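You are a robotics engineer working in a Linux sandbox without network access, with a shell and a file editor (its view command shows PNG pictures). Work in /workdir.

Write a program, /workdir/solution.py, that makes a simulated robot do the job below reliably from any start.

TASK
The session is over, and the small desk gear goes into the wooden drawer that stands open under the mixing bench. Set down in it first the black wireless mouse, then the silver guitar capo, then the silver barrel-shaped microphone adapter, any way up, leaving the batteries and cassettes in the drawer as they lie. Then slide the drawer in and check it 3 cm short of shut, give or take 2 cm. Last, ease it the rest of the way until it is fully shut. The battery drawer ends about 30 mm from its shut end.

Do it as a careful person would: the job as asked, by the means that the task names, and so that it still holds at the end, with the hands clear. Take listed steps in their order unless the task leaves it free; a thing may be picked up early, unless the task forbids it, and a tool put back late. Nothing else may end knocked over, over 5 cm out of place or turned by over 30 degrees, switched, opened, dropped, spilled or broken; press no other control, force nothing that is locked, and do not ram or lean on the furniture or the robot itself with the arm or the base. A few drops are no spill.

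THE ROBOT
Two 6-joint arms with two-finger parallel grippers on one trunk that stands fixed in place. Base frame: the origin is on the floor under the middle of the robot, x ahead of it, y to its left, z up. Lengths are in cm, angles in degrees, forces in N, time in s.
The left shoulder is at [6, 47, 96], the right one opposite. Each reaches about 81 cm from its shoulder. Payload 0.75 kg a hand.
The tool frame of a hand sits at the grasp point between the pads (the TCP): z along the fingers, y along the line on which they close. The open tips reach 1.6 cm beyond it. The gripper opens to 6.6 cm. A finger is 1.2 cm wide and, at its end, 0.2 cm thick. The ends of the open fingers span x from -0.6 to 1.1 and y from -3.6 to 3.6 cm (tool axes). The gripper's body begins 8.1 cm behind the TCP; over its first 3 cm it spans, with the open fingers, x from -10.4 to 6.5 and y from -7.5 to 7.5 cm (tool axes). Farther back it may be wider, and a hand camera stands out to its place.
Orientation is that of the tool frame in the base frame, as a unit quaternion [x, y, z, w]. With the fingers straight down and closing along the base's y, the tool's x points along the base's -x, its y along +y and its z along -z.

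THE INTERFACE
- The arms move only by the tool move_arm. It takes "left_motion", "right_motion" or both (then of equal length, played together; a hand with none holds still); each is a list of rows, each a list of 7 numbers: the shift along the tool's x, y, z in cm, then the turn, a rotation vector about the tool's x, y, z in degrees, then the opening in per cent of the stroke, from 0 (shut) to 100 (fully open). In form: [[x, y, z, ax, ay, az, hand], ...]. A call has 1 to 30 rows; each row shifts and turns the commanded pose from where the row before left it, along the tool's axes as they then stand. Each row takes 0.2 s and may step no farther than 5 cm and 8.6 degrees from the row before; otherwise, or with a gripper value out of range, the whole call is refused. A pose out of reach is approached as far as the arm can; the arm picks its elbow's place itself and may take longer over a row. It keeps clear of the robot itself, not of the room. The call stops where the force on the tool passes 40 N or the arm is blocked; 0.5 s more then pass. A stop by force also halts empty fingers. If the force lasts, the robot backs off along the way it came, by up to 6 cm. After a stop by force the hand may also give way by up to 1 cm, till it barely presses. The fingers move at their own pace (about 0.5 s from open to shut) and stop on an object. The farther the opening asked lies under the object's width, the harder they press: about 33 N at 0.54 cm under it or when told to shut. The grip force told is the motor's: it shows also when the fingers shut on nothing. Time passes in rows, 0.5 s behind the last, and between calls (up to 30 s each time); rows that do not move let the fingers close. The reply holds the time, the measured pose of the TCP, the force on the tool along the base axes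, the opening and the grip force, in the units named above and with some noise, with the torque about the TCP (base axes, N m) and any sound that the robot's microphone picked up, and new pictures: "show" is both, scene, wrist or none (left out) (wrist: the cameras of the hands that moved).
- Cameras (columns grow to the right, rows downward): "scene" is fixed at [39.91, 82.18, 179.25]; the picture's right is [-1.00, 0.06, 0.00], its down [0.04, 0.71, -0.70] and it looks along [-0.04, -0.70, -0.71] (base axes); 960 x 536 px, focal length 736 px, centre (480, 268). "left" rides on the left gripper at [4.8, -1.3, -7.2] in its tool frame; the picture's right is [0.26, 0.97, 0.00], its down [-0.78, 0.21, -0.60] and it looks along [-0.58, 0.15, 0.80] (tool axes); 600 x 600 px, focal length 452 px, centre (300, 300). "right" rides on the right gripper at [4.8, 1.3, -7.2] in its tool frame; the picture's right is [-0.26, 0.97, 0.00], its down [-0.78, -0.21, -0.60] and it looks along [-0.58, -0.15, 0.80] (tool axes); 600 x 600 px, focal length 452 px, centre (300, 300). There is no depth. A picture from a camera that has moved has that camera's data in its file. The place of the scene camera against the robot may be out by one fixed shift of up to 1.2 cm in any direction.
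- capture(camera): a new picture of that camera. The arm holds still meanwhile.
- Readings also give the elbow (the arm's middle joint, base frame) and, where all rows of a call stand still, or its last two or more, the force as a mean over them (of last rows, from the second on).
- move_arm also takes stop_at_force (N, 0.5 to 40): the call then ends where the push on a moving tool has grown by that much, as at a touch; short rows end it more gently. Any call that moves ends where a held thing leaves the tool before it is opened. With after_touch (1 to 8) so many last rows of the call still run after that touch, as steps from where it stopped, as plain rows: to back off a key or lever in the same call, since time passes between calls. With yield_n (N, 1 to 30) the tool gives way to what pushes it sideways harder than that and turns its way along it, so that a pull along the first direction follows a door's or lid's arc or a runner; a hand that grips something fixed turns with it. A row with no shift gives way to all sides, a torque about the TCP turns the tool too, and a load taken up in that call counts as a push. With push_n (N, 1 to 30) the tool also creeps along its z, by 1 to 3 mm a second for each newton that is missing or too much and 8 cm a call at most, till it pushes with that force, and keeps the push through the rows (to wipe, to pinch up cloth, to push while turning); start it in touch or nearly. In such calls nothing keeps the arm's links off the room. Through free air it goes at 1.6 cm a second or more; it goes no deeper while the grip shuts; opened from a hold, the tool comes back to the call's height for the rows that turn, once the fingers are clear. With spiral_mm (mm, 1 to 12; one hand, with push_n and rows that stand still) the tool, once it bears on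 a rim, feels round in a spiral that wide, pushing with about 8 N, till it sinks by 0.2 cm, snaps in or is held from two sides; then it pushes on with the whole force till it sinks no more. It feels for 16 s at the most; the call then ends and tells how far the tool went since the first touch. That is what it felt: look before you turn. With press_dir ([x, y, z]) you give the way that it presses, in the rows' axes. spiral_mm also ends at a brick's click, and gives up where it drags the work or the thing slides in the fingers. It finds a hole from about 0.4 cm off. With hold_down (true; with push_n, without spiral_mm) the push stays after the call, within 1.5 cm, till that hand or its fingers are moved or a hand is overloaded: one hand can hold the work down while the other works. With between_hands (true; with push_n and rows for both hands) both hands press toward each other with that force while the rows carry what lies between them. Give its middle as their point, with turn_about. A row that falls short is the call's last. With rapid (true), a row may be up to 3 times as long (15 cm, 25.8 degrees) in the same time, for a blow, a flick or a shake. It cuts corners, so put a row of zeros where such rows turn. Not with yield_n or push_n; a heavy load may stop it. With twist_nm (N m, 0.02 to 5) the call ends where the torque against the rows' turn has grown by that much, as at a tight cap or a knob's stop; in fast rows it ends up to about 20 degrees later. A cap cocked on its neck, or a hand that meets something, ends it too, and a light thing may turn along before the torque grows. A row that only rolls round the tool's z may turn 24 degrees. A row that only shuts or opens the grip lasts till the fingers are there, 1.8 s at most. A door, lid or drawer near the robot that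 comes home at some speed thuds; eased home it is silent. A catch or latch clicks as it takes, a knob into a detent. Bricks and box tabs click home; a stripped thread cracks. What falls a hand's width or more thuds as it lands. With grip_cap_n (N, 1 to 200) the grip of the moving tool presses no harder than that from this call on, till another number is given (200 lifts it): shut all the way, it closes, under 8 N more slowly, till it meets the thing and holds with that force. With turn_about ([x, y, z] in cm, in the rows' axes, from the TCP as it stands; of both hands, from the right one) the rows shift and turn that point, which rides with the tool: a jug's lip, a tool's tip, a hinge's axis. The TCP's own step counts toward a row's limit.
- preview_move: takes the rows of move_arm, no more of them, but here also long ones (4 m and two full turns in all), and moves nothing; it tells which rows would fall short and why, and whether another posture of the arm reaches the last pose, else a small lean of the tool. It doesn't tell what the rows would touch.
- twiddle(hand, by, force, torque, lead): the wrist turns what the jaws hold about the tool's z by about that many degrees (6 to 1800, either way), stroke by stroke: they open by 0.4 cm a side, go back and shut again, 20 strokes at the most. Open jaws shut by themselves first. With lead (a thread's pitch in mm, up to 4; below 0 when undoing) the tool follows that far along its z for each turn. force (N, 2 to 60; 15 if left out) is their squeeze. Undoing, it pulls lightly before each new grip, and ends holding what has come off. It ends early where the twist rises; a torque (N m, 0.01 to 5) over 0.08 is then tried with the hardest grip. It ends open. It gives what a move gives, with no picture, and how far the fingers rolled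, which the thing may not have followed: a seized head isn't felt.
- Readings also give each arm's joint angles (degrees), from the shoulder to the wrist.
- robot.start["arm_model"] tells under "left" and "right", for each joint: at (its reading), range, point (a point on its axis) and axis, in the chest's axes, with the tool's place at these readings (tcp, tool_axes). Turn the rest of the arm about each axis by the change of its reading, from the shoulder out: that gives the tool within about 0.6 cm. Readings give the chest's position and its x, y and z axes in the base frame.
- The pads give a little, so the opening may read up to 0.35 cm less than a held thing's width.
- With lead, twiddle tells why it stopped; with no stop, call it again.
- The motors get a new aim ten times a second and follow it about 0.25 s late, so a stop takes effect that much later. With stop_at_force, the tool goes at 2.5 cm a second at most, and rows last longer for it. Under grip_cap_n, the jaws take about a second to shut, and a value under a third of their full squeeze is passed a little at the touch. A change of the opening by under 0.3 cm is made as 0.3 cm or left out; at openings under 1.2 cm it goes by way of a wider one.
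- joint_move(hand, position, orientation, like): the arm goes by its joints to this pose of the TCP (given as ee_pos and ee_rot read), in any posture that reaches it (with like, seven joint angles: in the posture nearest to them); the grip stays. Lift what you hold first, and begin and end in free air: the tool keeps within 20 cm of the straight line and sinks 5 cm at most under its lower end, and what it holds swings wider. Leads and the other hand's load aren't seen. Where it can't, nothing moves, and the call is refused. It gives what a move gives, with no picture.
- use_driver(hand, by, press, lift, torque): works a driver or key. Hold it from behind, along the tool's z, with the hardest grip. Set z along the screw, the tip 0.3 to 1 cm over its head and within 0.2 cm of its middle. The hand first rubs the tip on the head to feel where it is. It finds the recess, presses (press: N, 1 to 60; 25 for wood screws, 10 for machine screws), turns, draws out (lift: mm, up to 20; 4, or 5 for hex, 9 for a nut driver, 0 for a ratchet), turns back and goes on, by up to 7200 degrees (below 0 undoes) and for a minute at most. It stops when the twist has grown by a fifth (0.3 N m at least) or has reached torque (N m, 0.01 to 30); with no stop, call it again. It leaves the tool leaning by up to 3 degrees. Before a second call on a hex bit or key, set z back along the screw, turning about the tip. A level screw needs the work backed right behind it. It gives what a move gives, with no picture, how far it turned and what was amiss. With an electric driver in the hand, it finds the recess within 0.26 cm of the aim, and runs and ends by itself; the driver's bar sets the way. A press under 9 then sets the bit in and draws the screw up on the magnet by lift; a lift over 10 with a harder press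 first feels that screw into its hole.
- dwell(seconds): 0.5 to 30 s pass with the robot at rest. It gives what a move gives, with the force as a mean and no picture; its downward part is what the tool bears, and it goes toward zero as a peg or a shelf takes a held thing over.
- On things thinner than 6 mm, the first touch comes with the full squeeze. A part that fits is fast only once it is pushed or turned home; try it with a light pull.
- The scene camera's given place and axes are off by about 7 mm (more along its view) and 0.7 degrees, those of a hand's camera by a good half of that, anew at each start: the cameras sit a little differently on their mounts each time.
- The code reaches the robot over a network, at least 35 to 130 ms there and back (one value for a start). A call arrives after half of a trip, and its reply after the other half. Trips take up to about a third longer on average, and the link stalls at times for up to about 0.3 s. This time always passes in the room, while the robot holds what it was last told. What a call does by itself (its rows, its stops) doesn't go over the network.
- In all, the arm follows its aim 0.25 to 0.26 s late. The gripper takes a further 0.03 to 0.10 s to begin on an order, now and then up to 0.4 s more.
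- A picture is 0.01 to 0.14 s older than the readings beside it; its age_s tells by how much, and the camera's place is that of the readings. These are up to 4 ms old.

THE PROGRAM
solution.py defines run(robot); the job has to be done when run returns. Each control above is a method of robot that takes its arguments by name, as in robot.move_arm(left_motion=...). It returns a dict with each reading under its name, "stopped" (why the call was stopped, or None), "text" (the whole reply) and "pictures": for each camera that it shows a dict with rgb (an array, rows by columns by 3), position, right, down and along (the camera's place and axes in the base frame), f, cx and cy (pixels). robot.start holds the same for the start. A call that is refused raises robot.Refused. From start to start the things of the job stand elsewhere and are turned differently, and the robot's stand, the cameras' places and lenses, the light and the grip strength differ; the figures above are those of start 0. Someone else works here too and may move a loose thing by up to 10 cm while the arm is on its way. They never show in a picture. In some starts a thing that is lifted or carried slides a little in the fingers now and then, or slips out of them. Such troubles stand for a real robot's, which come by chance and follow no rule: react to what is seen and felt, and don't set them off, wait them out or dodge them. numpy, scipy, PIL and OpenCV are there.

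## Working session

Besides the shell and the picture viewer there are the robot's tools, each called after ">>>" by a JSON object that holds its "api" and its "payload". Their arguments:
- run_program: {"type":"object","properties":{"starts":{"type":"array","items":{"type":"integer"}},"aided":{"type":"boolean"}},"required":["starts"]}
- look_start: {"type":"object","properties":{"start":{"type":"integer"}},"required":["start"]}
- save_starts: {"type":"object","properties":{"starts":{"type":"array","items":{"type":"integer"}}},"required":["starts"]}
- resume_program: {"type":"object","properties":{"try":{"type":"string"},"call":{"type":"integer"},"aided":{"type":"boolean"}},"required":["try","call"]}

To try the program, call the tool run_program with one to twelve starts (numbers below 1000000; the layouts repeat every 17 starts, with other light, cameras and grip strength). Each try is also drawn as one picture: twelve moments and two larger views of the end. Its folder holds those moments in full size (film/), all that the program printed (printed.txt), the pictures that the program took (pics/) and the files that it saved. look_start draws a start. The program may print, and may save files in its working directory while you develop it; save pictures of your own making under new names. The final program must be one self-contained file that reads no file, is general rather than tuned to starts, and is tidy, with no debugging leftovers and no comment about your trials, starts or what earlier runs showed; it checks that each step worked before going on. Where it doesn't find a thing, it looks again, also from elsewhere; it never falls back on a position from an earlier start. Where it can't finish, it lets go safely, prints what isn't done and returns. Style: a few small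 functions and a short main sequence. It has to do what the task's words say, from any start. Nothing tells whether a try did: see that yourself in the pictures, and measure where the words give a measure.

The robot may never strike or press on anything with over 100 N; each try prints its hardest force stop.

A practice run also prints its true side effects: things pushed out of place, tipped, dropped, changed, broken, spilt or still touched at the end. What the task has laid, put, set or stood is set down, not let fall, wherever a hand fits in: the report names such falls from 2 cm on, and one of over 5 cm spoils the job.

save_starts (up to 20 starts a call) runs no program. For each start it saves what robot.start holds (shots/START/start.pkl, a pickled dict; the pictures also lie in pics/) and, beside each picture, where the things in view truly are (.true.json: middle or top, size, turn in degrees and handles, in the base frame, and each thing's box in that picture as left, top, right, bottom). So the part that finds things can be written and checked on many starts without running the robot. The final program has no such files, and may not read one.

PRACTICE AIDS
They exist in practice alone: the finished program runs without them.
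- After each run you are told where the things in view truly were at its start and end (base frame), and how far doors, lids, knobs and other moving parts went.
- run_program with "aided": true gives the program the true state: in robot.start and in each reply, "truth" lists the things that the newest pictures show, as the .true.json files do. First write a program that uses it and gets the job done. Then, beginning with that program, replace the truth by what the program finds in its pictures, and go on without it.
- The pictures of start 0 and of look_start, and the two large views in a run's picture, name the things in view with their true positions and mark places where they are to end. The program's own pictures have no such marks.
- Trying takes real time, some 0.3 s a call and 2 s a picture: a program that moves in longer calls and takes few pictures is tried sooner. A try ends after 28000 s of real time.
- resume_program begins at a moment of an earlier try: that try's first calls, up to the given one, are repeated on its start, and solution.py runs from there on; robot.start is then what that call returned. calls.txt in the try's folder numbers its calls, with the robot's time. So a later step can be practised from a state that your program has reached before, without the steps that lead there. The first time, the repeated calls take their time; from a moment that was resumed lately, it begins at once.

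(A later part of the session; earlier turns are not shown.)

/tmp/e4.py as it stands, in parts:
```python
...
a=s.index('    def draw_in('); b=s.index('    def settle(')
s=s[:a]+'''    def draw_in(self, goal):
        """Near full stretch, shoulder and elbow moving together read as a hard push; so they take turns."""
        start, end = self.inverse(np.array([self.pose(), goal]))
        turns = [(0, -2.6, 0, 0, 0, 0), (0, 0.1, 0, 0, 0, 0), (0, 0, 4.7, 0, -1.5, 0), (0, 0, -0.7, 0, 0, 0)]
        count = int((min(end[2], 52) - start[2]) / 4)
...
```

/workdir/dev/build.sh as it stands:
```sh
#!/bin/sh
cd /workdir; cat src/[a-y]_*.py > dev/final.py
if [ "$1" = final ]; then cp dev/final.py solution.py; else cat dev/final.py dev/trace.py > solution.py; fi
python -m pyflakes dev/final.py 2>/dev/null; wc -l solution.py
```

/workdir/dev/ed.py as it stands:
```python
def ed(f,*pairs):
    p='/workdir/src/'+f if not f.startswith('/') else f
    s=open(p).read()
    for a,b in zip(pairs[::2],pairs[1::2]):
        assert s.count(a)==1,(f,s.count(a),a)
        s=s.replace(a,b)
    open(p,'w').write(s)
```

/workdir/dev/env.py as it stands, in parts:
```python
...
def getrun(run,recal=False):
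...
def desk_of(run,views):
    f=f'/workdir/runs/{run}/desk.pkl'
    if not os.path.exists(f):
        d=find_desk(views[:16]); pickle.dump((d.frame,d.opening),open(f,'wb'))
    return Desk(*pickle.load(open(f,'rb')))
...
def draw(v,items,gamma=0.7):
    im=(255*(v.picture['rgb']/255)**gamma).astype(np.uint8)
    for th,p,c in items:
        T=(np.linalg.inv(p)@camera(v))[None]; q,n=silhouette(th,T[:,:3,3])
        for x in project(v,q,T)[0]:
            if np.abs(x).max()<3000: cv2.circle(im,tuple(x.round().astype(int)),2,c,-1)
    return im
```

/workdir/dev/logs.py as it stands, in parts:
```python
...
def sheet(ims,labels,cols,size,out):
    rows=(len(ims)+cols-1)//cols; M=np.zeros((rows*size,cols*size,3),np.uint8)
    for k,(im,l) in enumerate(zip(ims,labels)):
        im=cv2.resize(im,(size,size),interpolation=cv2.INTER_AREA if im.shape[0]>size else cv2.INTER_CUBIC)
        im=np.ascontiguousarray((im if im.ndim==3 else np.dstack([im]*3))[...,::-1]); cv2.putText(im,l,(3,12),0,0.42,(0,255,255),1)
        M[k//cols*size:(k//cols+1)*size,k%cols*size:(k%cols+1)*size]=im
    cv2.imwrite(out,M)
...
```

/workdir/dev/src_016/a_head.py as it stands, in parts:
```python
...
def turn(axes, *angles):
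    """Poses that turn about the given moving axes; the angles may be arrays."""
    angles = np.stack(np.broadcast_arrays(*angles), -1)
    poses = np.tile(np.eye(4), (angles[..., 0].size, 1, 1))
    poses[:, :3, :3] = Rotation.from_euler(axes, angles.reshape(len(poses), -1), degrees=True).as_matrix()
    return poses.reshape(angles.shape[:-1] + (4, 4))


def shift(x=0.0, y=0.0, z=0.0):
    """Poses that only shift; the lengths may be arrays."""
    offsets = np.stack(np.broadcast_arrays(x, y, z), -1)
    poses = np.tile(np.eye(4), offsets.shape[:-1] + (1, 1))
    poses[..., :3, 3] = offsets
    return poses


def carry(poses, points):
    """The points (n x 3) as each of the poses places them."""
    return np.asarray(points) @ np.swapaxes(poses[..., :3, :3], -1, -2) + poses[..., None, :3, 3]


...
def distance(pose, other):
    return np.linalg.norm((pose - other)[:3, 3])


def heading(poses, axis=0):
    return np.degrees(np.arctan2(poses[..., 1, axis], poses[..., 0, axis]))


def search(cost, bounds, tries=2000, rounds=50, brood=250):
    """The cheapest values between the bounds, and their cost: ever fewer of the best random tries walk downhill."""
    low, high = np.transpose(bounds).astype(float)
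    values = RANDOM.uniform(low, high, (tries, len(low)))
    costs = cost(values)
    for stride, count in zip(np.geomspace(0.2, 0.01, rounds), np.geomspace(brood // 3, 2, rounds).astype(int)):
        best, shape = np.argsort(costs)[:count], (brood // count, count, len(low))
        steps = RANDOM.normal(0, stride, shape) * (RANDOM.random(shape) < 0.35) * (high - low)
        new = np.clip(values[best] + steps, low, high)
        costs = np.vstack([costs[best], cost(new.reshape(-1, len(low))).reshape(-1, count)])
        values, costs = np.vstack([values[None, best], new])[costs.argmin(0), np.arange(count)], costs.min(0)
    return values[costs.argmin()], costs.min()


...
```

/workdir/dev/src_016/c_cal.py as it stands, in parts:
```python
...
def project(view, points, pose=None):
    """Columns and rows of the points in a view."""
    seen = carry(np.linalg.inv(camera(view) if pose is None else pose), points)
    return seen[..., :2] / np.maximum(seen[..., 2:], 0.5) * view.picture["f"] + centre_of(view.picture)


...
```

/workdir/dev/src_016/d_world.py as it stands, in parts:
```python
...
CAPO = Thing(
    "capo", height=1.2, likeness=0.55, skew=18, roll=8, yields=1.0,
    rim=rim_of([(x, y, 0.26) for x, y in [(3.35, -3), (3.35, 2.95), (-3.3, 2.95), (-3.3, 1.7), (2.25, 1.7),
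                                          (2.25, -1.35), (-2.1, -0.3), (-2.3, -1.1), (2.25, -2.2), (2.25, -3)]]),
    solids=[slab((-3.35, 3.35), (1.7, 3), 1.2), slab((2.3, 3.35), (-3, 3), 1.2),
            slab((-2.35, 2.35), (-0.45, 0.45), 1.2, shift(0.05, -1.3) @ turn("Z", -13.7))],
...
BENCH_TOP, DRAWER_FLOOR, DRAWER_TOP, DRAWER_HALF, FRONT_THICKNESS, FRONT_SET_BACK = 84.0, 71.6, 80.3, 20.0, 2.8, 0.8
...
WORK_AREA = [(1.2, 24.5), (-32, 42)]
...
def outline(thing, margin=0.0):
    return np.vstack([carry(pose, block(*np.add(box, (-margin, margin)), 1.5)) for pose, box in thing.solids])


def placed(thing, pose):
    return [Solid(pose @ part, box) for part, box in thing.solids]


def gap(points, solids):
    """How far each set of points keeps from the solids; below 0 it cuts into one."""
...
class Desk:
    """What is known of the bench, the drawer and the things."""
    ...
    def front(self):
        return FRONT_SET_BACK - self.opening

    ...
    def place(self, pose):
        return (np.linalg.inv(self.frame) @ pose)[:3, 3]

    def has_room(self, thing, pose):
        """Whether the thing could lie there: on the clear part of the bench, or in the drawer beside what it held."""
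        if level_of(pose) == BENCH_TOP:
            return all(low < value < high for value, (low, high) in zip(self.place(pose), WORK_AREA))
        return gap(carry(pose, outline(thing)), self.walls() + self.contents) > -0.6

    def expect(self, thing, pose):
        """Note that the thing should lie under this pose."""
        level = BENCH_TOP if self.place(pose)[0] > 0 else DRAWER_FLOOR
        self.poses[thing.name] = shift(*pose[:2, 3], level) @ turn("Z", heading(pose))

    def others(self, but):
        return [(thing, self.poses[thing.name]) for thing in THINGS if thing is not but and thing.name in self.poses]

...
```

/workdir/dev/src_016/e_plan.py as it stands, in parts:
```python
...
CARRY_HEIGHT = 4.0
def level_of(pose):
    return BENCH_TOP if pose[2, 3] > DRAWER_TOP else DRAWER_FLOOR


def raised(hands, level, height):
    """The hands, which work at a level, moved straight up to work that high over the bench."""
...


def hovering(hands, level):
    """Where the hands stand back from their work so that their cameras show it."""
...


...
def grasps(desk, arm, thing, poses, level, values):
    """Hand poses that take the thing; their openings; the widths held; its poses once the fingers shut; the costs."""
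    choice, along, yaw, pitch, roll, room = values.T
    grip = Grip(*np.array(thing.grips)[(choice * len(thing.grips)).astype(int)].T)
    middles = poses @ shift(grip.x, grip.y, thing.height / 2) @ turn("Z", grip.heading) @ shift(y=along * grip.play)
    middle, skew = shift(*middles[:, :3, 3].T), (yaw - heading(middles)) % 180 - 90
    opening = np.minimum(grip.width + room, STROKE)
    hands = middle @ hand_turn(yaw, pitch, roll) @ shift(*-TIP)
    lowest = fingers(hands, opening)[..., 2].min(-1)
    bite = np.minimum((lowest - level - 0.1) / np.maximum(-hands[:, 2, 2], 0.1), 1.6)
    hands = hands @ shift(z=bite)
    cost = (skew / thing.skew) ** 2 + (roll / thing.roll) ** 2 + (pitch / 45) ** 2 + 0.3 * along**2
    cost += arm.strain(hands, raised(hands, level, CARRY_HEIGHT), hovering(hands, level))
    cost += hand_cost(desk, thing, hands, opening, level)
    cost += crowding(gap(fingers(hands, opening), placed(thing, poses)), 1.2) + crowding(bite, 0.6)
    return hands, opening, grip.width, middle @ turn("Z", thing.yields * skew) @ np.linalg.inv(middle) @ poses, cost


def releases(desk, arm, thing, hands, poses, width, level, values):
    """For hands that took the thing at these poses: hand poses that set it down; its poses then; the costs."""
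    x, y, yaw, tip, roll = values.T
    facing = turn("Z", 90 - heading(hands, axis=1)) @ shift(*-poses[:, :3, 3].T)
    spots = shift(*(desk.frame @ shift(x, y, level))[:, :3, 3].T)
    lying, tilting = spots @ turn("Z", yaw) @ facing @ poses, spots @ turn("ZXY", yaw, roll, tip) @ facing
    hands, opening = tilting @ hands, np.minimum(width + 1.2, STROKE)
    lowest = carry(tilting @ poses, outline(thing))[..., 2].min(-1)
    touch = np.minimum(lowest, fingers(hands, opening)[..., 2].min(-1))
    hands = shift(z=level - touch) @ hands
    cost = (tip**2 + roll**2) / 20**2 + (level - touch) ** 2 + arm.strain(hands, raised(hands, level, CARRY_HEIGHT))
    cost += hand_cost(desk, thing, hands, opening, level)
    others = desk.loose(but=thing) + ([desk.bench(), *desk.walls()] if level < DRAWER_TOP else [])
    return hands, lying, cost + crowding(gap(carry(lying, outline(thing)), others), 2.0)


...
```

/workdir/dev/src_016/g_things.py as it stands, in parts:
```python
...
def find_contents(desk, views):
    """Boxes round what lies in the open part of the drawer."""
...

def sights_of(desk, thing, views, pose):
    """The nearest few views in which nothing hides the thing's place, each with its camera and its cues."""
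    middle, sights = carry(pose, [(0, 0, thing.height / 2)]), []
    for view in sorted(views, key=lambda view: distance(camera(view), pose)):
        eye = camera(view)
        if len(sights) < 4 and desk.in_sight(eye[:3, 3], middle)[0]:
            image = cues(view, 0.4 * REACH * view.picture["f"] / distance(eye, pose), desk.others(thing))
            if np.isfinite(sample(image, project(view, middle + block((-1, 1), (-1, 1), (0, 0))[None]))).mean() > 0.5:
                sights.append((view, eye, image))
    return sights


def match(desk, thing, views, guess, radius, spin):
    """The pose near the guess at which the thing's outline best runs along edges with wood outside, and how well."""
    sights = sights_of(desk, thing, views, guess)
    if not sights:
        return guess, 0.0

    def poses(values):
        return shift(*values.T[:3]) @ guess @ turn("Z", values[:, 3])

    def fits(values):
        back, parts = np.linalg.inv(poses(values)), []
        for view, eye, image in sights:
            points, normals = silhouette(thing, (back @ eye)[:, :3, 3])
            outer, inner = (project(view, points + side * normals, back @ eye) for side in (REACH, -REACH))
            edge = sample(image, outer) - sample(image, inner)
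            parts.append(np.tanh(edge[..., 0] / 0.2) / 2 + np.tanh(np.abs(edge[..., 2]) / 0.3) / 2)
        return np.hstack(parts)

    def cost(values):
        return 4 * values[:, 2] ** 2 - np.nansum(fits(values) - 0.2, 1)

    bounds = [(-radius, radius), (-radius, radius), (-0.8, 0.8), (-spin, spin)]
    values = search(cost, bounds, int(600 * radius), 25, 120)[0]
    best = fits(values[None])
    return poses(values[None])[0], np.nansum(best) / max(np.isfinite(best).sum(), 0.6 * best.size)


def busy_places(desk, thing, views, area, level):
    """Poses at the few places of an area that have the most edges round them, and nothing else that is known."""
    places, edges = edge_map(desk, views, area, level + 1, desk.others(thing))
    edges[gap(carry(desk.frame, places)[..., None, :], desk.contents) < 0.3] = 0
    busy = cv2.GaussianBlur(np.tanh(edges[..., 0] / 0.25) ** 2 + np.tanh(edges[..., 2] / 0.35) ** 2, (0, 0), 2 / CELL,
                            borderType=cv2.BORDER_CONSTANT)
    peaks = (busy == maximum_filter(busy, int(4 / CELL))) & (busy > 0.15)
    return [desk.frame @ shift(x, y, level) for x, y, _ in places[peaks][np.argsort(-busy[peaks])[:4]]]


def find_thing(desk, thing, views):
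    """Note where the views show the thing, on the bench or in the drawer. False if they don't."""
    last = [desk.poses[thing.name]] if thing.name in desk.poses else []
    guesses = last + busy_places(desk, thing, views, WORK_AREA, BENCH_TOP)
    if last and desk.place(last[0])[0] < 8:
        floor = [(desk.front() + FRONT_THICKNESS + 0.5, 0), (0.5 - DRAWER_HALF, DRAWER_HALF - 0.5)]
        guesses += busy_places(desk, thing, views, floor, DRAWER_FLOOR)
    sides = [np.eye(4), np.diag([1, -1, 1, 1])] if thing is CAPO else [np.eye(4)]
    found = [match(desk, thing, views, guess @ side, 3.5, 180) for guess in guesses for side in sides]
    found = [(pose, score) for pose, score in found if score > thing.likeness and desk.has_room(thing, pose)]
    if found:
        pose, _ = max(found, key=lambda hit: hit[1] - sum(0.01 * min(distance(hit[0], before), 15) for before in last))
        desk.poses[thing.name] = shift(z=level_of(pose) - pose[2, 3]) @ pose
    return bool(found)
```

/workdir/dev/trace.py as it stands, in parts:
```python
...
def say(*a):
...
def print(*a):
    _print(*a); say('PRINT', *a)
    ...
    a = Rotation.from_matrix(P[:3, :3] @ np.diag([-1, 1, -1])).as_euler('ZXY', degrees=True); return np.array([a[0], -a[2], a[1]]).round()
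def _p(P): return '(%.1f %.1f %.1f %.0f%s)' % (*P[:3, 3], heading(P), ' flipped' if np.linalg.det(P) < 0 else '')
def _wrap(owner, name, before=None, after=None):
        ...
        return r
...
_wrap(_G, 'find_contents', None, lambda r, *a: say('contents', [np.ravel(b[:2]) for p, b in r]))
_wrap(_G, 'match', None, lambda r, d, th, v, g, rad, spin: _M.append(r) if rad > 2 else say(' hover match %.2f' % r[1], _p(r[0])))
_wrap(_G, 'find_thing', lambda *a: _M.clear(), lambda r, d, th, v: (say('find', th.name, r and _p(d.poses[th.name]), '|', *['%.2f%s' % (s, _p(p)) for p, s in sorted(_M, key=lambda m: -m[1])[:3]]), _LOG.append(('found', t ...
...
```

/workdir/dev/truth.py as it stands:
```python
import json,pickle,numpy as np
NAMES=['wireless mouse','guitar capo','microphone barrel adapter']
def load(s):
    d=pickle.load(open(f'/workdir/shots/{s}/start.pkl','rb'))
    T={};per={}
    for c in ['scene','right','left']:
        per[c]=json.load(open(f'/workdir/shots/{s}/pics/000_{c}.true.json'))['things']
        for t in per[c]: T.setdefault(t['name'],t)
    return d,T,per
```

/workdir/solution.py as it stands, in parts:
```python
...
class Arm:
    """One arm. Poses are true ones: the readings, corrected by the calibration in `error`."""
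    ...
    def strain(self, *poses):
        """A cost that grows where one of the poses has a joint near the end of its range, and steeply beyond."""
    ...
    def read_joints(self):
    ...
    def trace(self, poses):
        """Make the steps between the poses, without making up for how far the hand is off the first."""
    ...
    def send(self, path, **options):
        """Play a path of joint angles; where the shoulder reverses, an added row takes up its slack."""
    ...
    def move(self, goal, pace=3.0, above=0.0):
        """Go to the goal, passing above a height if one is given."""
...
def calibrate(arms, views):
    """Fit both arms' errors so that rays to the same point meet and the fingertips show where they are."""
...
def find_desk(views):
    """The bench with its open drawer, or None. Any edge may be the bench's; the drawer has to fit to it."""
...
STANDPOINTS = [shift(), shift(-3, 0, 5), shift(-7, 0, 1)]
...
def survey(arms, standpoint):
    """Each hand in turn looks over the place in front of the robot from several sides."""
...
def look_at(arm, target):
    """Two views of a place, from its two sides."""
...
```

View /workdir/dev/m1.png

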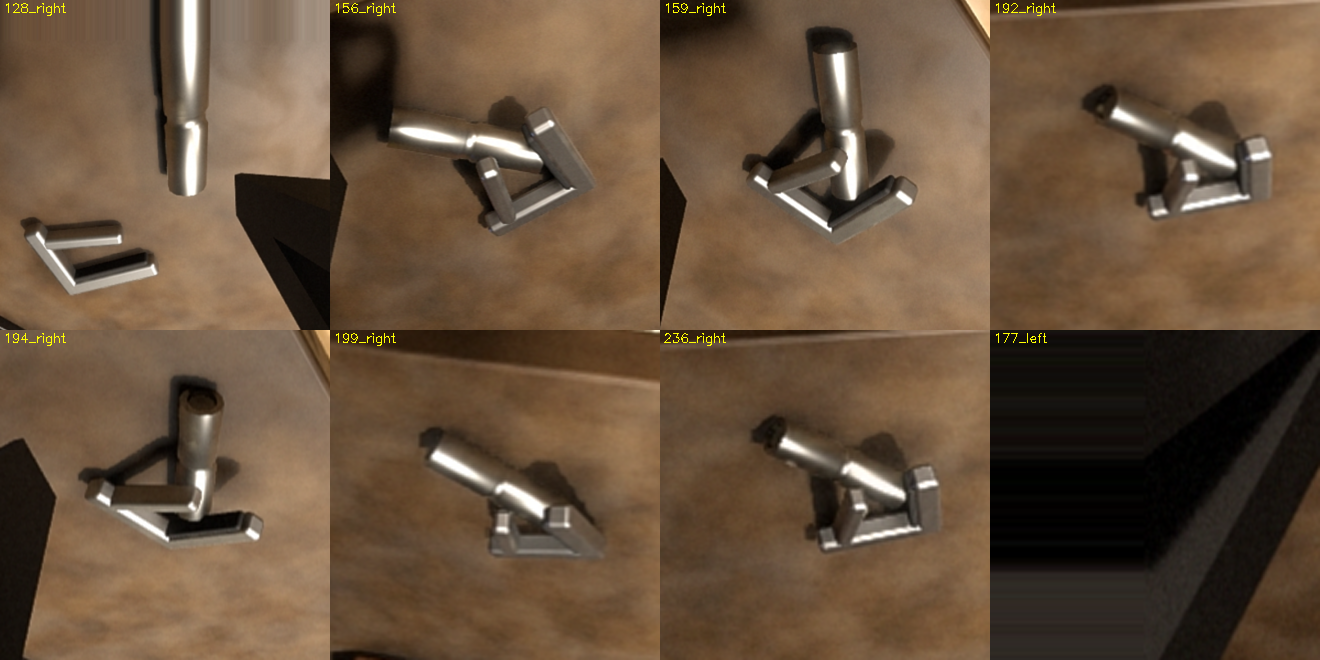

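```bash
cd /workdir; sed -n '124,134p' runs/016_start78/calls.txt | tr '\n' ';'; python - <<'E'
import sys; sys.path.insert(0,'dev')
from ed import ed
ed('a_head.py','''def search(cost,''','''def laid_flat(poses, level):
    """The poses without their tilt and moved to a height; one that is mirrored stays so."""
    flat = shift(poses[..., 0, 3], poses[..., 1, 3], level) @ turn("Z", heading(poses))
    flat[..., 1] *= np.sign(np.linalg.det(poses))[..., None]
    return flat


def search(cost,''')
ed('d_world.py','''        level = BENCH_TOP if self.place(pose)[0] > 0 else DRAWER_FLOOR
        self.poses[thing.name] = shift(*pose[:2, 3], level) @ turn("Z", heading(pose))
''','''        self.poses[thing.name] = laid_flat(pose, BENCH_TOP if self.place(pose)[0] > 0 else DRAWER_FLOOR)
''')
ed('e_plan.py','''    cost += arm.strain(hands, raised(hands, level, CARRY_HEIGHT), hovering(hands, level))
''','''    cost += (middles[:, 2, 0] / 0.2) ** 2  # on a leaning thing, a grip whose closing line is level
    cost += arm.strain(hands, raised(hands, level, CARRY_HEIGHT), hovering(hands, level))
''','''    x, y, yaw, tip, roll = values.T
''','''    x, y, yaw, tip, roll = values.T
    hands, poses = laid_flat(poses, 0.0) @ np.linalg.inv(poses) @ hands, laid_flat(poses, 0.0)
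''')
ed('g_things.py','''def match(desk, thing, views, guess, radius, spin):''','''def match(desk, thing, views, guess, radius, spin, tilt=0):''',
'''        return shift(*values.T[:3]) @ guess @ turn("Z", values[:, 3])
''','''        turns = turn("ZXY", *values.T[3:])
        rise = -(turns[:, 2, :2] @ thing.rim[:, :2].T).min(1)
        return shift(*values.T[:3]) @ shift(z=rise) @ guess @ turns
''',
'''    bounds = [(-radius, radius), (-radius, radius), (-0.8, 0.8), (-spin, spin)]
    values = search(cost, bounds, int(600 * radius), 25, 120)[0]
''','''    bounds = np.outer([radius, radius, 0.8, spin, tilt, tilt], (-1, 1))
    values = search(cost, bounds, int(600 * radius), 25 + tilt, 120 + 4 * tilt)[0]
''')
s=open('src/g_things.py').read(); i=s.index('def find_thing(')
s=s[:i]+'''def find_thing(desk, thing, views):
    """Note where the views show the thing: on the bench or in the drawer, else leaning on another. False if nowhere."""
    last = [laid_flat(pose, level_of(pose)) for name, pose in desk.poses.items() if name == thing.name]
    guesses = last + busy_places(desk, thing, views, WORK_AREA, BENCH_TOP)
    if last and desk.place(last[0])[0] < 8:
        floor = [(desk.front() + FRONT_THICKNESS + 0.5, 0), (0.5 - DRAWER_HALF, DRAWER_HALF - 0.5)]
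        guesses += busy_places(desk, thing, views, floor, DRAWER_FLOOR)
    if thing is CAPO:
        guesses += [guess @ np.diag([1, -1, 1, 1]) for guess in guesses]
    crowded = [guess for guess in guesses if any(distance(guess, pose) < 8 for _, pose in desk.others(thing))]
    for places, tilt in ((guesses, 0), (crowded, 35)):
        found = [match(desk, thing, views, guess, 3.5, 180, tilt) for guess in places]
        found = [(score - sum(0.01 * min(distance(pose, before), 15) for before in last), pose)
                 for pose, score in found if score > thing.likeness and desk.has_room(thing, pose)]
        if found:
            pose = max(found, key=lambda hit: hit[0])[1]
            desk.poses[thing.name] = shift(z=level_of(pose) - carry(pose, outline(thing))[:, 2].min()) @ pose
            return True
    return False
'''
open('src/g_things.py','w').write(s)
ed('/workdir/dev/trace.py','lambda r, d, th, v, g, rad, spin: _M','lambda r, d, th, v, g, rad, spin, tilt=0: _M',
"' flipped' if np.linalg.det(P) < 0 else '')","(' flipped' if np.linalg.det(P) < 0 else '') + (' tilt %.0f' % np.degrees(np.arccos(min(P[2, 2], 1))) if P[2, 2] < 0.999 else ''))")
E
cat > dev/heap.py <<'E'


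# ======== experiment: look at the heap only
def _run(robot):
    arms = [Arm(robot, "left"), Arm(robot, "right")]
    views = survey(arms, STANDPOINTS[0]); calibrate(arms, views); desk = find_desk(views)
    for k in range(2):
        look_at(arms[1], np.array([58.0 + k, -16.0 - k, 84.0]))
    survey(arms, STANDPOINTS[1])
E
dev/build.sh; cat dev/heap.py >> solution.py
```

```text
124 265.9 s move_arm;125 269.6 s move_arm;126 273.1 s move_arm;127 273.9 s move_arm;128 285.8 s move_arm;129 285.9 s capture;130 290.3 s move_arm;131 290.4 s capture;132 297.8 s move_arm;133 299.0 s move_arm;134 299.9 s move_arm;1166 solution.py
```

>>> {"api": "resume_program", "payload": {"try": "016_start78", "call": 127, "aided": true}}

```text
start 78: the program ran to its end; ended at 506 s after 93 calls; force stops 0; side effects: guitar capo was let fall 3 cm into its place; picture: runs/017_start78/film.png
truly, at the start (base frame, cm): wireless mouse middle [61.5, 23.8, 85.5], turned -150.0 degrees; battery drawer tray top [49.8, -3.0, 71.6], turned -90.0 degrees; guitar capo middle [66.0, -14.0, 84.6], turned -17.0 degrees; microphone barrel adapter middle [57.0, -17.6, 84.9], turned -122.0 degrees; battery drawer middle [44.0, -3.0, 73.6], slid to 22.0 (shut 0.0, open 30.0); rechargeable cell middle [34.5, -1.2, 72.3], turned -81.0 degrees; rechargeable cell middle [37.9, -0.7, 72.3], turned -81.0 degrees; rechargeable cell middle [41.0, -1.0, 72.3], turned -93.0 degrees; rechargeable cell middle [34.7, 6.3, 72.3], turned -90.0 degrees; rechargeable cell middle [44.2, -0.7, 72.3], turned -83.0 degrees; rechargeable cell middle [37.9, 6.2, 72.3], turned -81.0 degrees; rechargeable cell middle [41.5, 6.3, 72.3], turned -94.0 degrees; rechargeable cell middle [47.2,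 -1.2, 72.3], turned -85.0 degrees; rechargeable cell middle [44.4, 6.2, 72.3], turned -99.0 degrees; rechargeable cell middle [34.8, 12.8, 72.3], turned -94.0 degrees
truly, at the end (base frame, cm): wireless mouse middle [41.4, -10.6, 73.1], turned -179.0 degrees; battery drawer tray top [49.8, -3.0, 71.6], turned -90.0 degrees; guitar capo middle [59.1, -16.3, 85.9], turned 13.0 degrees; microphone barrel adapter middle [56.9, -17.9, 84.9], turned -124.0 degrees; battery drawer middle [44.0, -3.0, 73.6], slid to 22.01 (shut 0.0, open 30.0); arranger keyboard pitch bend lever middle [39.0, -50.0, 74.1], turned to -0.0 degrees (shut 0.0, open 42.0); arranger keyboard octave two c key middle [38.7, -56.2, 74.3], turned to -0.0 degrees (shut 0.0, open 3.0); arranger keyboard octave two d key middle [38.1, -58.6, 74.3], turned to -0.0 degrees (shut 0.0, open 3.0); arranger keyboard octave two c sharp key middle [41.7, -57.5, 75.2], turned to -0.0 degrees (shut 0.0, open 3.0); arranger keyboard octave two d sharp key middle [41.7, -59.7, 75.2], turned to -0.0 degrees (shut 0.0, open 3.0); arranger keyboard octave two e key middle [38.7, -61.0, 74.3], turned to -0.0 degrees (shut 0.0, open 3.0); arranger keyboard octave two f key middle [38.7, -62.9, 74.3], turned to -0.0 degrees (shut 0.0, open 3.0); arranger keyboard octave two f sharp key middle [41.7, -64.2, 75.2], turned to -0.0 degrees (shut 0.0, open 3.0); arranger keyboard octave two g key middle [38.1, -65.3, 74.3], turned to -0.0 degrees (shut 0.0, open 3.0); arranger keyboard octave two g sharp key middle [41.7, -66.4, 75.2], turned to -0.0 degrees (shut 0.0, open 3.0); keyboard volume knob middle [53.0, -46.0, 77.4], turned to 135.0 degrees (shut 0.0, open 270.0)
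truly, parts that move: battery drawer slides from 0 (shut) to 300 (open) mm: 220 at the start, 220 to 220.1 on the way, 220.1 at the end; arranger keyboard pitch bend lever turns from 0 (shut) to 42 (open) degrees: -0 at the start, -0 to -0 on the way, -0 at the end; arranger keyboard record button slides from 0 (shut) to 3 (open) mm: -0 at the start, -0 to -0 on the way, -0 at the end; arranger keyboard power button slides from 0 (shut) to 3 (open) mm: -0 at the start, -0 to -0 on the way, -0 at the end; arranger keyboard backing start button slides from 0 (shut) to 3 (open) mm: -0 at the start, -0 to -0 on the way, -0 at the end; tone channel fader slides from 0 (shut) to 60 (open) mm: 0 at the start, 0 to 0 on the way, 0 at the end; phono channel fader slides from 0 (shut) to 60 (open) mm: 0 at the start, 0 to 0 on the way, 0 at the end; tape channel fader slides from 0 (shut) to 60 (open) mm: 0 at the start, 0 to 0 on the way, 0 at the end
```

```bash
cd /workdir; cat > dev/r5.py <<'E'
import sys; sys.path.insert(0,'dev')
from env import *
name='017_start78'
arms,views,V,fr=getrun(name); desk=desk_of(name,views); desk.contents=find_contents(desk,views[:16])
for v in V[16:18]: print([t for t in v['truth'] if t['name'] in NAMES[1:]]) if v is V[16] else 0
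def P(p): return '(%.1f %.1f %.1f h%.0f t%.0f%s)'%(*p[:3,3],heading(p),np.degrees(np.arccos(min(p[2,2],1))),'f' if np.linalg.det(p)<0 else '')
ims=[]
for lab,vs in (('look1',views[16:18]),('look2',views[18:20]),('survey',views[:16]),('survey2',views[20:36])):
  for rep in range(2):
    desk.poses={'mouse':shift(41.4,-10.6,71.6)@turn('Z',0),'adapter':shift(57,-17.6,84)@turn('Z',-122),'capo':shift(58,-15,84)@turn('Z',10)}
    M=[]; m0=match
    def spy(*a): r=m0(*a); M.append((*r,a[-1])); return r
    find_thing.__globals__['match']=spy; t=time.process_time(); ok=find_thing(desk,CAPO,vs); t=time.process_time()-t; find_thing.__globals__['match']=m0
    print(lab,ok,P(desk.poses['capo']),'%.0fs'%t,'| flat',*['%.2f%s'%(s,P(p)) for p,s,k in sorted(M,key=lambda m:-m[1]) if k==0][:2],'| tilt',*['%.2f%s'%(s,P(p)) for p,s,k in sorted(M,key=lambda m:-m[1]) if k][:4],flush=True)
    if lab[0]=='l' and rep==0:
        best=max(M,key=lambda m:m[1])[0]
        for v in vs:
            im=draw(v,[(CAPO,best,(0,255,0))]); c=project(v,[best[:3,3]])[0]
            ims.append(cv2.getRectSubPix(im,(280,280),(float(c[0]),float(c[1]))))
sheet(ims,['']*len(ims),4,330,'dev/m1.png')
E
python dev/r5.py
```

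```text
[{'name': 'guitar capo', 'centre': [59.1, -16.3, 85.9], 'size': [6.7, 6.0, 1.2], 'yaw': 13.0, 'tilt': 23, 'foot_top_z': [84.0, 87.7]}, {'name': 'microphone barrel adapter', 'centre': [56.9, -17.9, 84.9], 'size': [7.0, 1.8, 1.8], 'yaw': -124.0, 'tilt': 0, 'foot_top_z': [84.0, 85.8]}]
look1 True (58.3 -15.7 85.5 h14 t26) 4s | flat 0.51(58.4 -15.7 83.8 h14 t0) 0.44(58.6 -15.6 83.6 h13 t0f) | tilt 0.64(58.3 -15.7 85.2 h14 t26) 0.57(58.4 -16.0 85.3 h102 t24f) 0.39(49.0 -22.5 85.2 h99 t44) 0.37(58.5 -26.5 86.3 h-19 t35f)
look1 True (58.2 -15.8 85.6 h14 t27) 3s | flat 0.51(58.3 -15.7 84.0 h14 t0) 0.44(58.4 -15.7 83.9 h13 t0f) | tilt 0.62(58.2 -15.8 85.5 h14 t27) 0.58(58.9 -15.9 85.0 h106 t28f) 0.37(58.4 -26.5 86.4 h-19 t35f) 0.35(49.2 -21.5 84.9 h99 t48)
look2 True (58.2 -16.0 86.1 h20 t33) 3s | flat 0.55(58.5 -15.7 83.7 h15 t0) 0.47(59.6 -14.3 84.2 h-96 t0f) | tilt 0.60(58.2 -16.0 85.8 h20 t33) 0.58(58.4 -16.1 85.4 h102 t24f) 0.37(56.4 -18.3 87.1 h35 t43f) 0.36(49.4 -23.2 85.5 h103 t47)
look2 True (58.1 -16.0 85.7 h15 t29) 3s | flat 0.53(58.4 -15.7 83.9 h15 t0) 0.47(59.6 -14.3 84.1 h-96 t0f) | tilt 0.59(58.1 -16.0 85.8 h15 t29) 0.58(58.3 -16.1 85.5 h102 t24f) 0.37(56.4 -18.3 87.1 h35 t43f) 0.34(50.0 -23.2 86.3 h107 t38)
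survey True (58.4 -15.4 86.9 h-26 t41f) 3s | flat 0.46(58.2 -15.6 84.1 h15 t0) 0.37(58.4 -15.7 83.8 h16 t0f) | tilt 0.63(58.4 -15.4 86.2 h-26 t41f) 0.53(58.9 -18.7 86.9 h78 t45) 0.00(58.0 -15.0 84.0 h10 t0) 0.00(58.0 -15.0 84.0 h10 t0f)
survey True (58.6 -15.3 86.9 h-22 t40f) 3s | flat 0.45(58.4 -15.7 83.9 h14 t0) 0.44(59.3 -15.8 83.5 h106 t0f) | tilt 0.63(58.6 -15.3 86.0 h-22 t40f) 0.54(58.4 -17.1 86.8 h74 t43) 0.00(58.0 -15.0 84.0 h10 t0) 0.00(58.0 -15.0 84.0 h10 t0f)
survey2 True (59.1 -17.3 87.1 h86 t45) 4s | flat 0.40(58.4 -15.6 84.0 h15 t0) 0.37(60.0 -15.2 83.9 h-90 t0f) | tilt 0.56(59.1 -17.3 86.4 h86 t45) 0.54(58.3 -16.5 86.9 h-38 t46f) 0.00(58.0 -15.0 84.0 h10 t0) 0.00(58.0 -15.0 84.0 h10 t0f)
survey2 True (59.3 -18.2 87.3 h75 t48) 4s | flat 0.40(58.4 -15.6 83.9 h15 t0) 0.36(60.3 -14.9 83.5 h-90 t0f) | tilt 0.56(59.3 -18.2 86.5 h75 t48) 0.53(58.3 -15.5 86.4 h-28 t43f) 0.00(58.0 -15.0 84.0 h10 t0) 0.00(58.0 -15.0 84.0 h10 t0f)
```

View /workdir/dev/m1.png

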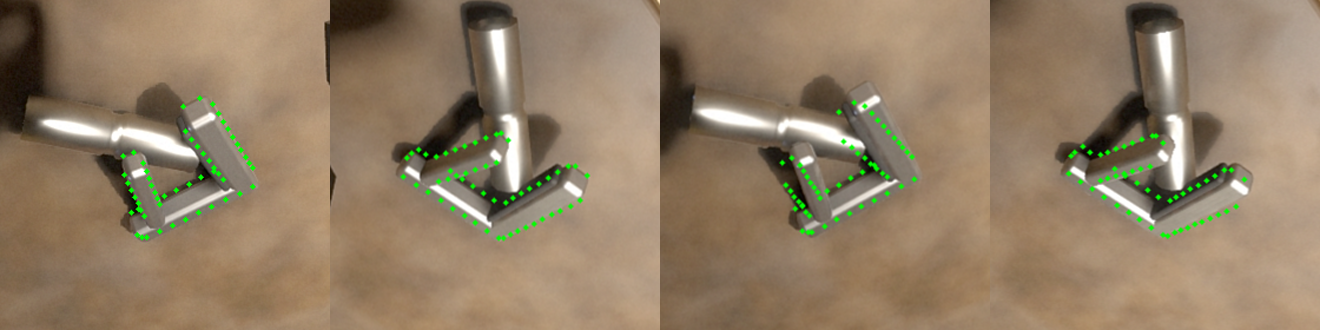

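```bash
cd /workdir; python - <<'E'
import sys; sys.path.insert(0,'dev')
from ed import ed
ed('g_things.py','def sights_of(desk, thing, views, pose):','def sights_of(desk, thing, views, pose, others):',
'distance(eye, pose), desk.others(thing))','distance(eye, pose), others)',
'    sights = sights_of(desk, thing, views, guess)\n','    sights = sights_of(desk, thing, views, guess, [] if tilt else desk.others(thing))\n')
E
python dev/r5.py | cut -c1-250
```

```text
[{'name': 'guitar capo', 'centre': [59.1, -16.3, 85.9], 'size': [6.7, 6.0, 1.2], 'yaw': 13.0, 'tilt': 23, 'foot_top_z': [84.0, 87.7]}, {'name': 'microphone barrel adapter', 'centre': [56.9, -17.9, 84.9], 'size': [7.0, 1.8, 1.8], 'yaw': -124.0, 'tilt'
look1 True (58.5 -15.6 85.9 h14 t32) 4s | flat 0.51(58.4 -15.7 83.8 h14 t0) 0.44(58.6 -15.6 83.6 h13 t0f) | tilt 0.58(58.5 -15.6 85.5 h14 t32) 0.56(58.4 -15.6 85.3 h14 t24) 0.55(58.8 -15.1 85.4 h-76 t35f) 0.54(58.7 -15.7 84.6 h17 t19f)
look1 True (58.5 -15.6 85.9 h14 t32) 4s | flat 0.51(58.2 -15.8 84.1 h14 t0) 0.44(58.5 -15.6 83.7 h12 t0f) | tilt 0.58(58.5 -15.6 85.6 h14 t32) 0.58(58.5 -15.6 85.6 h14 t32) 0.54(58.7 -15.2 85.5 h-76 t35f) 0.51(59.5 -14.3 84.3 h-97 t11f)
look2 True (58.5 -15.6 86.0 h15 t33) 4s | flat 0.55(58.5 -15.7 83.7 h15 t0) 0.47(59.5 -14.3 84.2 h-96 t0f) | tilt 0.58(58.5 -15.6 85.7 h15 t33) 0.57(58.3 -15.7 85.8 h18 t35) 0.54(58.7 -15.8 84.7 h20 t21f) 0.52(57.2 -14.8 86.3 h-7 t35f)
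look2 True (58.2 -15.8 86.3 h17 t35) 3s | flat 0.52(58.1 -15.8 84.2 h12 t0) 0.44(58.3 -15.6 84.0 h12 t0f) | tilt 0.57(58.2 -15.8 85.9 h17 t35) 0.56(58.3 -15.8 85.9 h17 t32) 0.53(57.3 -15.2 86.7 h-1 t39f) 0.52(58.1 -16.4 84.9 h29 t12f)
survey True (58.3 -15.7 85.4 h14 t24) 5s | flat 0.43(60.1 -16.0 84.0 h114 t0) 0.42(59.6 -14.5 84.2 h-91 t0f) | tilt 0.60(55.7 -17.3 84.7 h-152 t44f) 0.59(55.7 -16.6 85.1 h77 t37) 0.58(58.3 -15.7 85.3 h14 t24) 0.56(58.7 -16.0 86.1 h-33 t42f)
survey True (56.3 -16.2 85.8 h87 t47) 5s | flat 0.45(58.3 -15.7 84.0 h13 t0) 0.42(60.2 -14.9 83.6 h-93 t0f) | tilt 0.59(56.3 -16.2 84.9 h87 t47) 0.59(55.3 -15.6 85.8 h-59 t38f) 0.58(58.4 -15.6 85.2 h13 t25) 0.56(57.2 -15.4 84.7 h-164 t44f)
survey2 True (55.5 -17.4 85.8 h-154 t47f) 5s | flat 0.40(58.4 -15.6 83.9 h15 t0) 0.37(60.0 -15.2 83.9 h-91 t0f) | tilt 0.61(55.5 -17.4 84.8 h-154 t47f) 0.58(58.9 -17.8 86.8 h83 t46) 0.58(59.2 -17.2 86.4 h138 t48f) 0.58(58.1 -15.7 85.5 h13 t25)
survey2 True (58.0 -15.7 85.5 h13 t25) 5s | flat 0.40(58.4 -15.7 84.0 h15 t0) 0.37(60.0 -15.2 83.9 h-91 t0f) | tilt 0.59(59.4 -17.9 86.3 h79 t47) 0.59(55.1 -17.6 85.0 h-149 t47f) 0.58(58.3 -16.5 86.8 h-31 t44f) 0.57(58.0 -15.7 85.5 h13 t25)
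```

```bash
cd /workdir; python - <<'E'
import sys; sys.path.insert(0,'dev')
from ed import ed
ed('g_things.py','def sights_of(desk, thing, views, pose, others):','def sights_of(desk, thing, views, pose):',
'distance(eye, pose), others)','distance(eye, pose), desk.others(thing))',
'    sights = sights_of(desk, thing, views, guess, [] if tilt else desk.others(thing))\n','    sights = sights_of(desk, thing, views, guess)\n',
'int(600 * radius), 25 + tilt, 120 + 4 * tilt)','int(600 * radius), 25, 120)')
s=open('src/g_things.py').read(); i=s.index('def find_thing(')
s=s[:i]+'''def match_anyhow(desk, thing, views, guess):
    """As match, for any heading."""
    return match(desk, thing, views, guess, 3.5, 180)


def match_leaning(desk, thing, views, guess):
    """As match, for a thing that has fallen onto another: it is tilted, and the other does not hide it."""
    bare = Desk(desk.frame, desk.opening)
    pose, _ = match_anyhow(bare, thing, views, guess)
    under = [solid for other in desk.others(thing) for solid in placed(*other)]
    if gap(carry(pose, outline(thing)), under) > 0.5:
        return pose, 0.0
    return match(bare, thing, views, laid_flat(pose, level_of(pose)), 1.5, 15, tilt=25)


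def find_thing(desk, thing, views):
    """Note where the views show the thing, on the bench or in the drawer. False if they don't."""
    last = [laid_flat(pose, level_of(pose)) for name, pose in desk.poses.items() if name == thing.name]
    guesses = last + busy_places(desk, thing, views, WORK_AREA, BENCH_TOP)
    if last and desk.place(last[0])[0] < 8:
        floor = [(desk.front() + FRONT_THICKNESS + 0.5, 0), (0.5 - DRAWER_HALF, DRAWER_HALF - 0.5)]
        guesses += busy_places(desk, thing, views, floor, DRAWER_FLOOR)
    if thing is CAPO:
        guesses += [guess @ np.diag([1, -1, 1, 1]) for guess in guesses]
    for matcher in (match_anyhow, match_leaning):
        found = [matcher(desk, thing, views, guess) for guess in guesses]
        found = [(score - sum(0.01 * min(distance(pose, before), 15) for before in last), pose)
                 for pose, score in found if score > thing.likeness and desk.has_room(thing, pose)]
        if found:
            pose = max(found, key=lambda hit: hit[0])[1]
            desk.poses[thing.name] = shift(z=level_of(pose) - carry(pose, outline(thing))[:, 2].min()) @ pose
            return True
    return False
'''
open('src/g_things.py','w').write(s)
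ed('/workdir/dev/r5.py','def spy(*a): r=m0(*a); M.append((*r,a[-1])); return r','def spy(*a,tilt=0): r=m0(*a,tilt=tilt); M.append((*r,tilt)); return r')
E
python dev/r5.py | cut -c1-250
```

```text
[{'name': 'guitar capo', 'centre': [59.1, -16.3, 85.9], 'size': [6.7, 6.0, 1.2], 'yaw': 13.0, 'tilt': 23, 'foot_top_z': [84.0, 87.7]}, {'name': 'microphone barrel adapter', 'centre': [56.9, -17.9, 84.9], 'size': [7.0, 1.8, 1.8], 'yaw': -124.0, 'tilt'
look1 True (58.3 -15.6 85.5 h15 t25) 3s | flat 0.53(58.7 -15.9 83.5 h10 t0) 0.53(58.7 -15.9 83.5 h10 t0) | tilt 0.57(58.3 -15.6 85.2 h15 t25) 0.57(58.4 -15.6 85.2 h14 t25) 0.55(58.7 -15.7 84.5 h17 t19f) 0.52(59.6 -14.2 84.2 h-97 t11f)
look1 True (58.4 -15.5 85.5 h15 t24) 3s | flat 0.53(58.9 -15.9 83.4 h9 t0) 0.53(58.9 -15.8 83.3 h9 t0) | tilt 0.57(58.4 -15.5 85.1 h15 t24) 0.57(58.4 -15.6 85.2 h14 t25) 0.54(58.6 -15.7 84.7 h17 t19f) 0.53(58.4 -15.8 84.9 h15 t23f)
look2 True (58.4 -15.6 85.4 h15 t25) 3s | flat 0.55(58.5 -15.7 83.6 h15 t0) 0.52(58.4 -15.7 83.9 h14 t0) | tilt 0.57(58.4 -15.6 85.3 h15 t25) 0.52(58.4 -17.5 85.1 h46 t26) 0.51(59.9 -14.1 83.8 h-95 t8f) 0.51(59.8 -14.1 83.9 h-95 t6f)
look2 True (58.5 -15.5 85.4 h13 t23) 3s | flat 0.54(58.5 -15.7 83.8 h16 t0) 0.53(58.6 -15.7 83.6 h15 t0) | tilt 0.57(58.5 -15.5 85.1 h13 t23) 0.57(58.4 -15.7 85.3 h15 t25) 0.54(58.7 -15.8 84.7 h20 t20f) 0.53(58.5 -15.9 84.9 h17 t19f)
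survey False (58.0 -15.0 84.0 h10 t0) 4s | flat 0.49(60.0 -14.3 83.8 h-95 t0f) 0.49(58.4 -14.8 84.3 h-84 t0) | tilt 0.50(59.5 -14.2 84.3 h-94 t10f) 0.50(60.0 -14.3 83.9 h-95 t3f) 0.49(58.5 -16.0 84.5 h-101 t21) 0.49(58.6 -15.8 84.2 h-98 t13)
survey False (58.0 -15.0 84.0 h10 t0) 4s | flat 0.49(59.8 -14.3 83.9 h-94 t0f) 0.48(58.4 -14.8 84.4 h-84 t0) | tilt 0.51(59.1 -15.0 84.8 h-77 t25f) 0.51(60.0 -14.8 83.9 h-85 t8f) 0.50(58.6 -16.1 84.3 h-100 t18) 0.49(58.1 -15.0 84.7 h-79 t8)
survey2 True (58.3 -15.7 85.4 h13 t25) 4s | flat 0.51(58.7 -15.6 83.6 h13 t0) 0.49(59.9 -15.3 84.0 h-88 t0f) | tilt 0.58(58.2 -15.6 85.4 h13 t24) 0.58(58.3 -15.7 85.3 h13 t25) 0.49(60.1 -14.9 83.7 h-94 t5f) 0.49(60.1 -14.8 83.7 h-94 t4f)
survey2 True (58.1 -15.6 85.5 h13 t25) 4s | flat 0.52(58.5 -15.6 83.9 h15 t0) 0.49(59.8 -15.3 84.1 h-88 t0f) | tilt 0.58(58.1 -15.6 85.4 h13 t25) 0.52(58.9 -15.7 83.9 h-93 t17) 0.49(60.1 -14.9 83.7 h-94 t6f) 0.49(60.4 -14.6 83.4 h-94 t4f)
```

```bash
cd /workdir; python - <<'E'
import sys; sys.path.insert(0,'dev')
from ed import ed
s=open('src/g_things.py').read(); i=s.index('def match_anyhow(')
s=s[:i]+'''def find_thing(desk, thing, views):
    """Note where the views show the thing, on the bench or in the drawer. False if they don't."""
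    last = [laid_flat(pose, level_of(pose)) for name, pose in desk.poses.items() if name == thing.name]
    guesses = last + busy_places(desk, thing, views, WORK_AREA, BENCH_TOP)
    if last and desk.place(last[0])[0] < 8:
        floor = [(desk.front() + FRONT_THICKNESS + 0.5, 0), (0.5 - DRAWER_HALF, DRAWER_HALF - 0.5)]
        guesses += busy_places(desk, thing, views, floor, DRAWER_FLOOR)
    sides = [np.eye(4), np.diag([1, -1, 1, 1])] if thing is CAPO else [np.eye(4)]
    found = [match_near(desk, thing, views, guess @ side) for guess in guesses for side in sides]
    found = [(pose, score) for pose, score in found if score > thing.likeness and desk.has_room(thing, pose)]
    if found:
        pose, _ = max(found, key=lambda hit: hit[1] - sum(0.01 * min(distance(hit[0], before), 15) for before in last))
        desk.poses[thing.name] = shift(z=level_of(pose) - carry(pose, outline(thing))[:, 2].min()) @ pose
    return bool(found)
'''
s=s.replace('def busy_places(','''def match_near(desk, thing, views, guess):
    """The best match at any heading. Where that overlaps another thing, it leans on it and is matched again, tilted."""
    pose, score = match(desk, thing, views, guess, 3.5, 180)
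    others = [solid for other in desk.others(thing) for solid in placed(*other)]
    if score > thing.likeness - 0.15 and gap(carry(pose, outline(thing)), others) < 0:
        return match(desk, thing, views, laid_flat(pose, level_of(pose)), 1.5, 15, tilt=25)
    return pose, score


def busy_places(''')
open('src/g_things.py','w').write(s)
E
python dev/r5.py | cut -c1-250
cat > dev/heap.py <<'E'


# ======== experiment: lose things over one another
_put0 = put; _dropped = set(); _now = [None]
_wrap(_G, 'transfer', lambda d, th, p, wary: _now.__setitem__(0, (th, p)))
def put(desk, arm, hand, level):
    thing, plan = _now[0]
    rng = np.random.default_rng(int(1000 * abs(arm.robot.start['left_ee_pos'][0])) + len(_dropped))
    near = [(distance(p, arm.pose()), t.name, p) for t, p in desk.others(thing) if p[2, 3] > 80]
    if thing.name not in _dropped and near:
        _, name, p = min(near, key=lambda n: n[0])
        goal = shift(*((p - arm.pose() @ plan.held)[:2, 3] + rng.uniform(-1.8, 1.8, 2))) @ arm.pose()
        if arm.strain(goal) < 8:
            _dropped.add(thing.name); say('EXPERIMENT drop', thing.name, 'on', name)
            arm.move(goal, 2.0, BENCH_TOP + 3.5)
            for o in (100, 100, 0):
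                arm.reply = arm.robot.move_arm(**{arm.side + '_motion': [[0, 0, 0, 0, 0, 0, o]] * 3})
            arm.send([arm.read_joints()] * 2)
    _put0(desk, arm, hand, level)
E
dev/build.sh; cat dev/heap.py >> solution.py
```

```text
[{'name': 'guitar capo', 'centre': [59.1, -16.3, 85.9], 'size': [6.7, 6.0, 1.2], 'yaw': 13.0, 'tilt': 23, 'foot_top_z': [84.0, 87.7]}, {'name': 'microphone barrel adapter', 'centre': [56.9, -17.9, 84.9], 'size': [7.0, 1.8, 1.8], 'yaw': -124.0, 'tilt'
look1 False (58.0 -15.0 84.0 h10 t0) 1s | flat 0.51(58.4 -15.7 83.8 h14 t0) 0.44(58.4 -15.7 83.8 h14 t0f) | tilt 0.00(58.4 -15.7 84.0 h14 t0) 0.00(58.4 -15.7 84.0 h14 t0f)
look1 False (58.0 -15.0 84.0 h10 t0) 1s | flat 0.51(58.4 -15.7 83.8 h14 t0) 0.43(58.2 -15.7 84.1 h13 t0f) | tilt 0.00(58.4 -15.7 84.0 h14 t0) 0.00(58.2 -15.7 84.0 h13 t0f)
look2 False (58.0 -15.0 84.0 h10 t0) 1s | flat 0.54(58.4 -15.7 83.8 h14 t0) 0.47(59.6 -14.3 84.1 h-96 t0f) | tilt 0.00(58.4 -15.7 84.0 h14 t0) 0.00(59.6 -14.3 84.0 h-96 t0f)
look2 False (58.0 -15.0 84.0 h10 t0) 1s | flat 0.54(58.5 -15.7 83.8 h15 t0) 0.47(59.6 -14.3 84.1 h-96 t0f) | tilt 0.00(58.5 -15.7 84.0 h15 t0) 0.00(59.6 -14.3 84.0 h-96 t0f)
survey False (58.0 -15.0 84.0 h10 t0) 2s | flat 0.45(59.5 -15.7 83.4 h106 t0f) 0.44(58.5 -15.5 83.8 h15 t0) | tilt 0.00(58.5 -15.5 84.0 h15 t0) 0.00(59.5 -15.7 84.0 h106 t0f)
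survey False (58.0 -15.0 84.0 h10 t0) 2s | flat 0.45(58.4 -15.6 83.9 h16 t0) 0.43(60.4 -14.8 83.5 h-95 t0f) | tilt 0.47(59.8 -14.3 84.9 h-101 t25f) 0.00(58.4 -15.6 84.0 h16 t0)
survey2 False (58.0 -15.0 84.0 h10 t0) 2s | flat 0.40(58.1 -15.7 84.2 h14 t0) 0.33(58.5 -15.6 83.8 h14 t0f) | tilt
survey2 False (58.0 -15.0 84.0 h10 t0) 2s | flat 0.41(58.3 -15.7 84.0 h16 t0) 0.37(60.0 -15.2 83.9 h-90 t0f) | tilt 0.00(58.3 -15.7 84.0 h16 t0)
1170 solution.py
```

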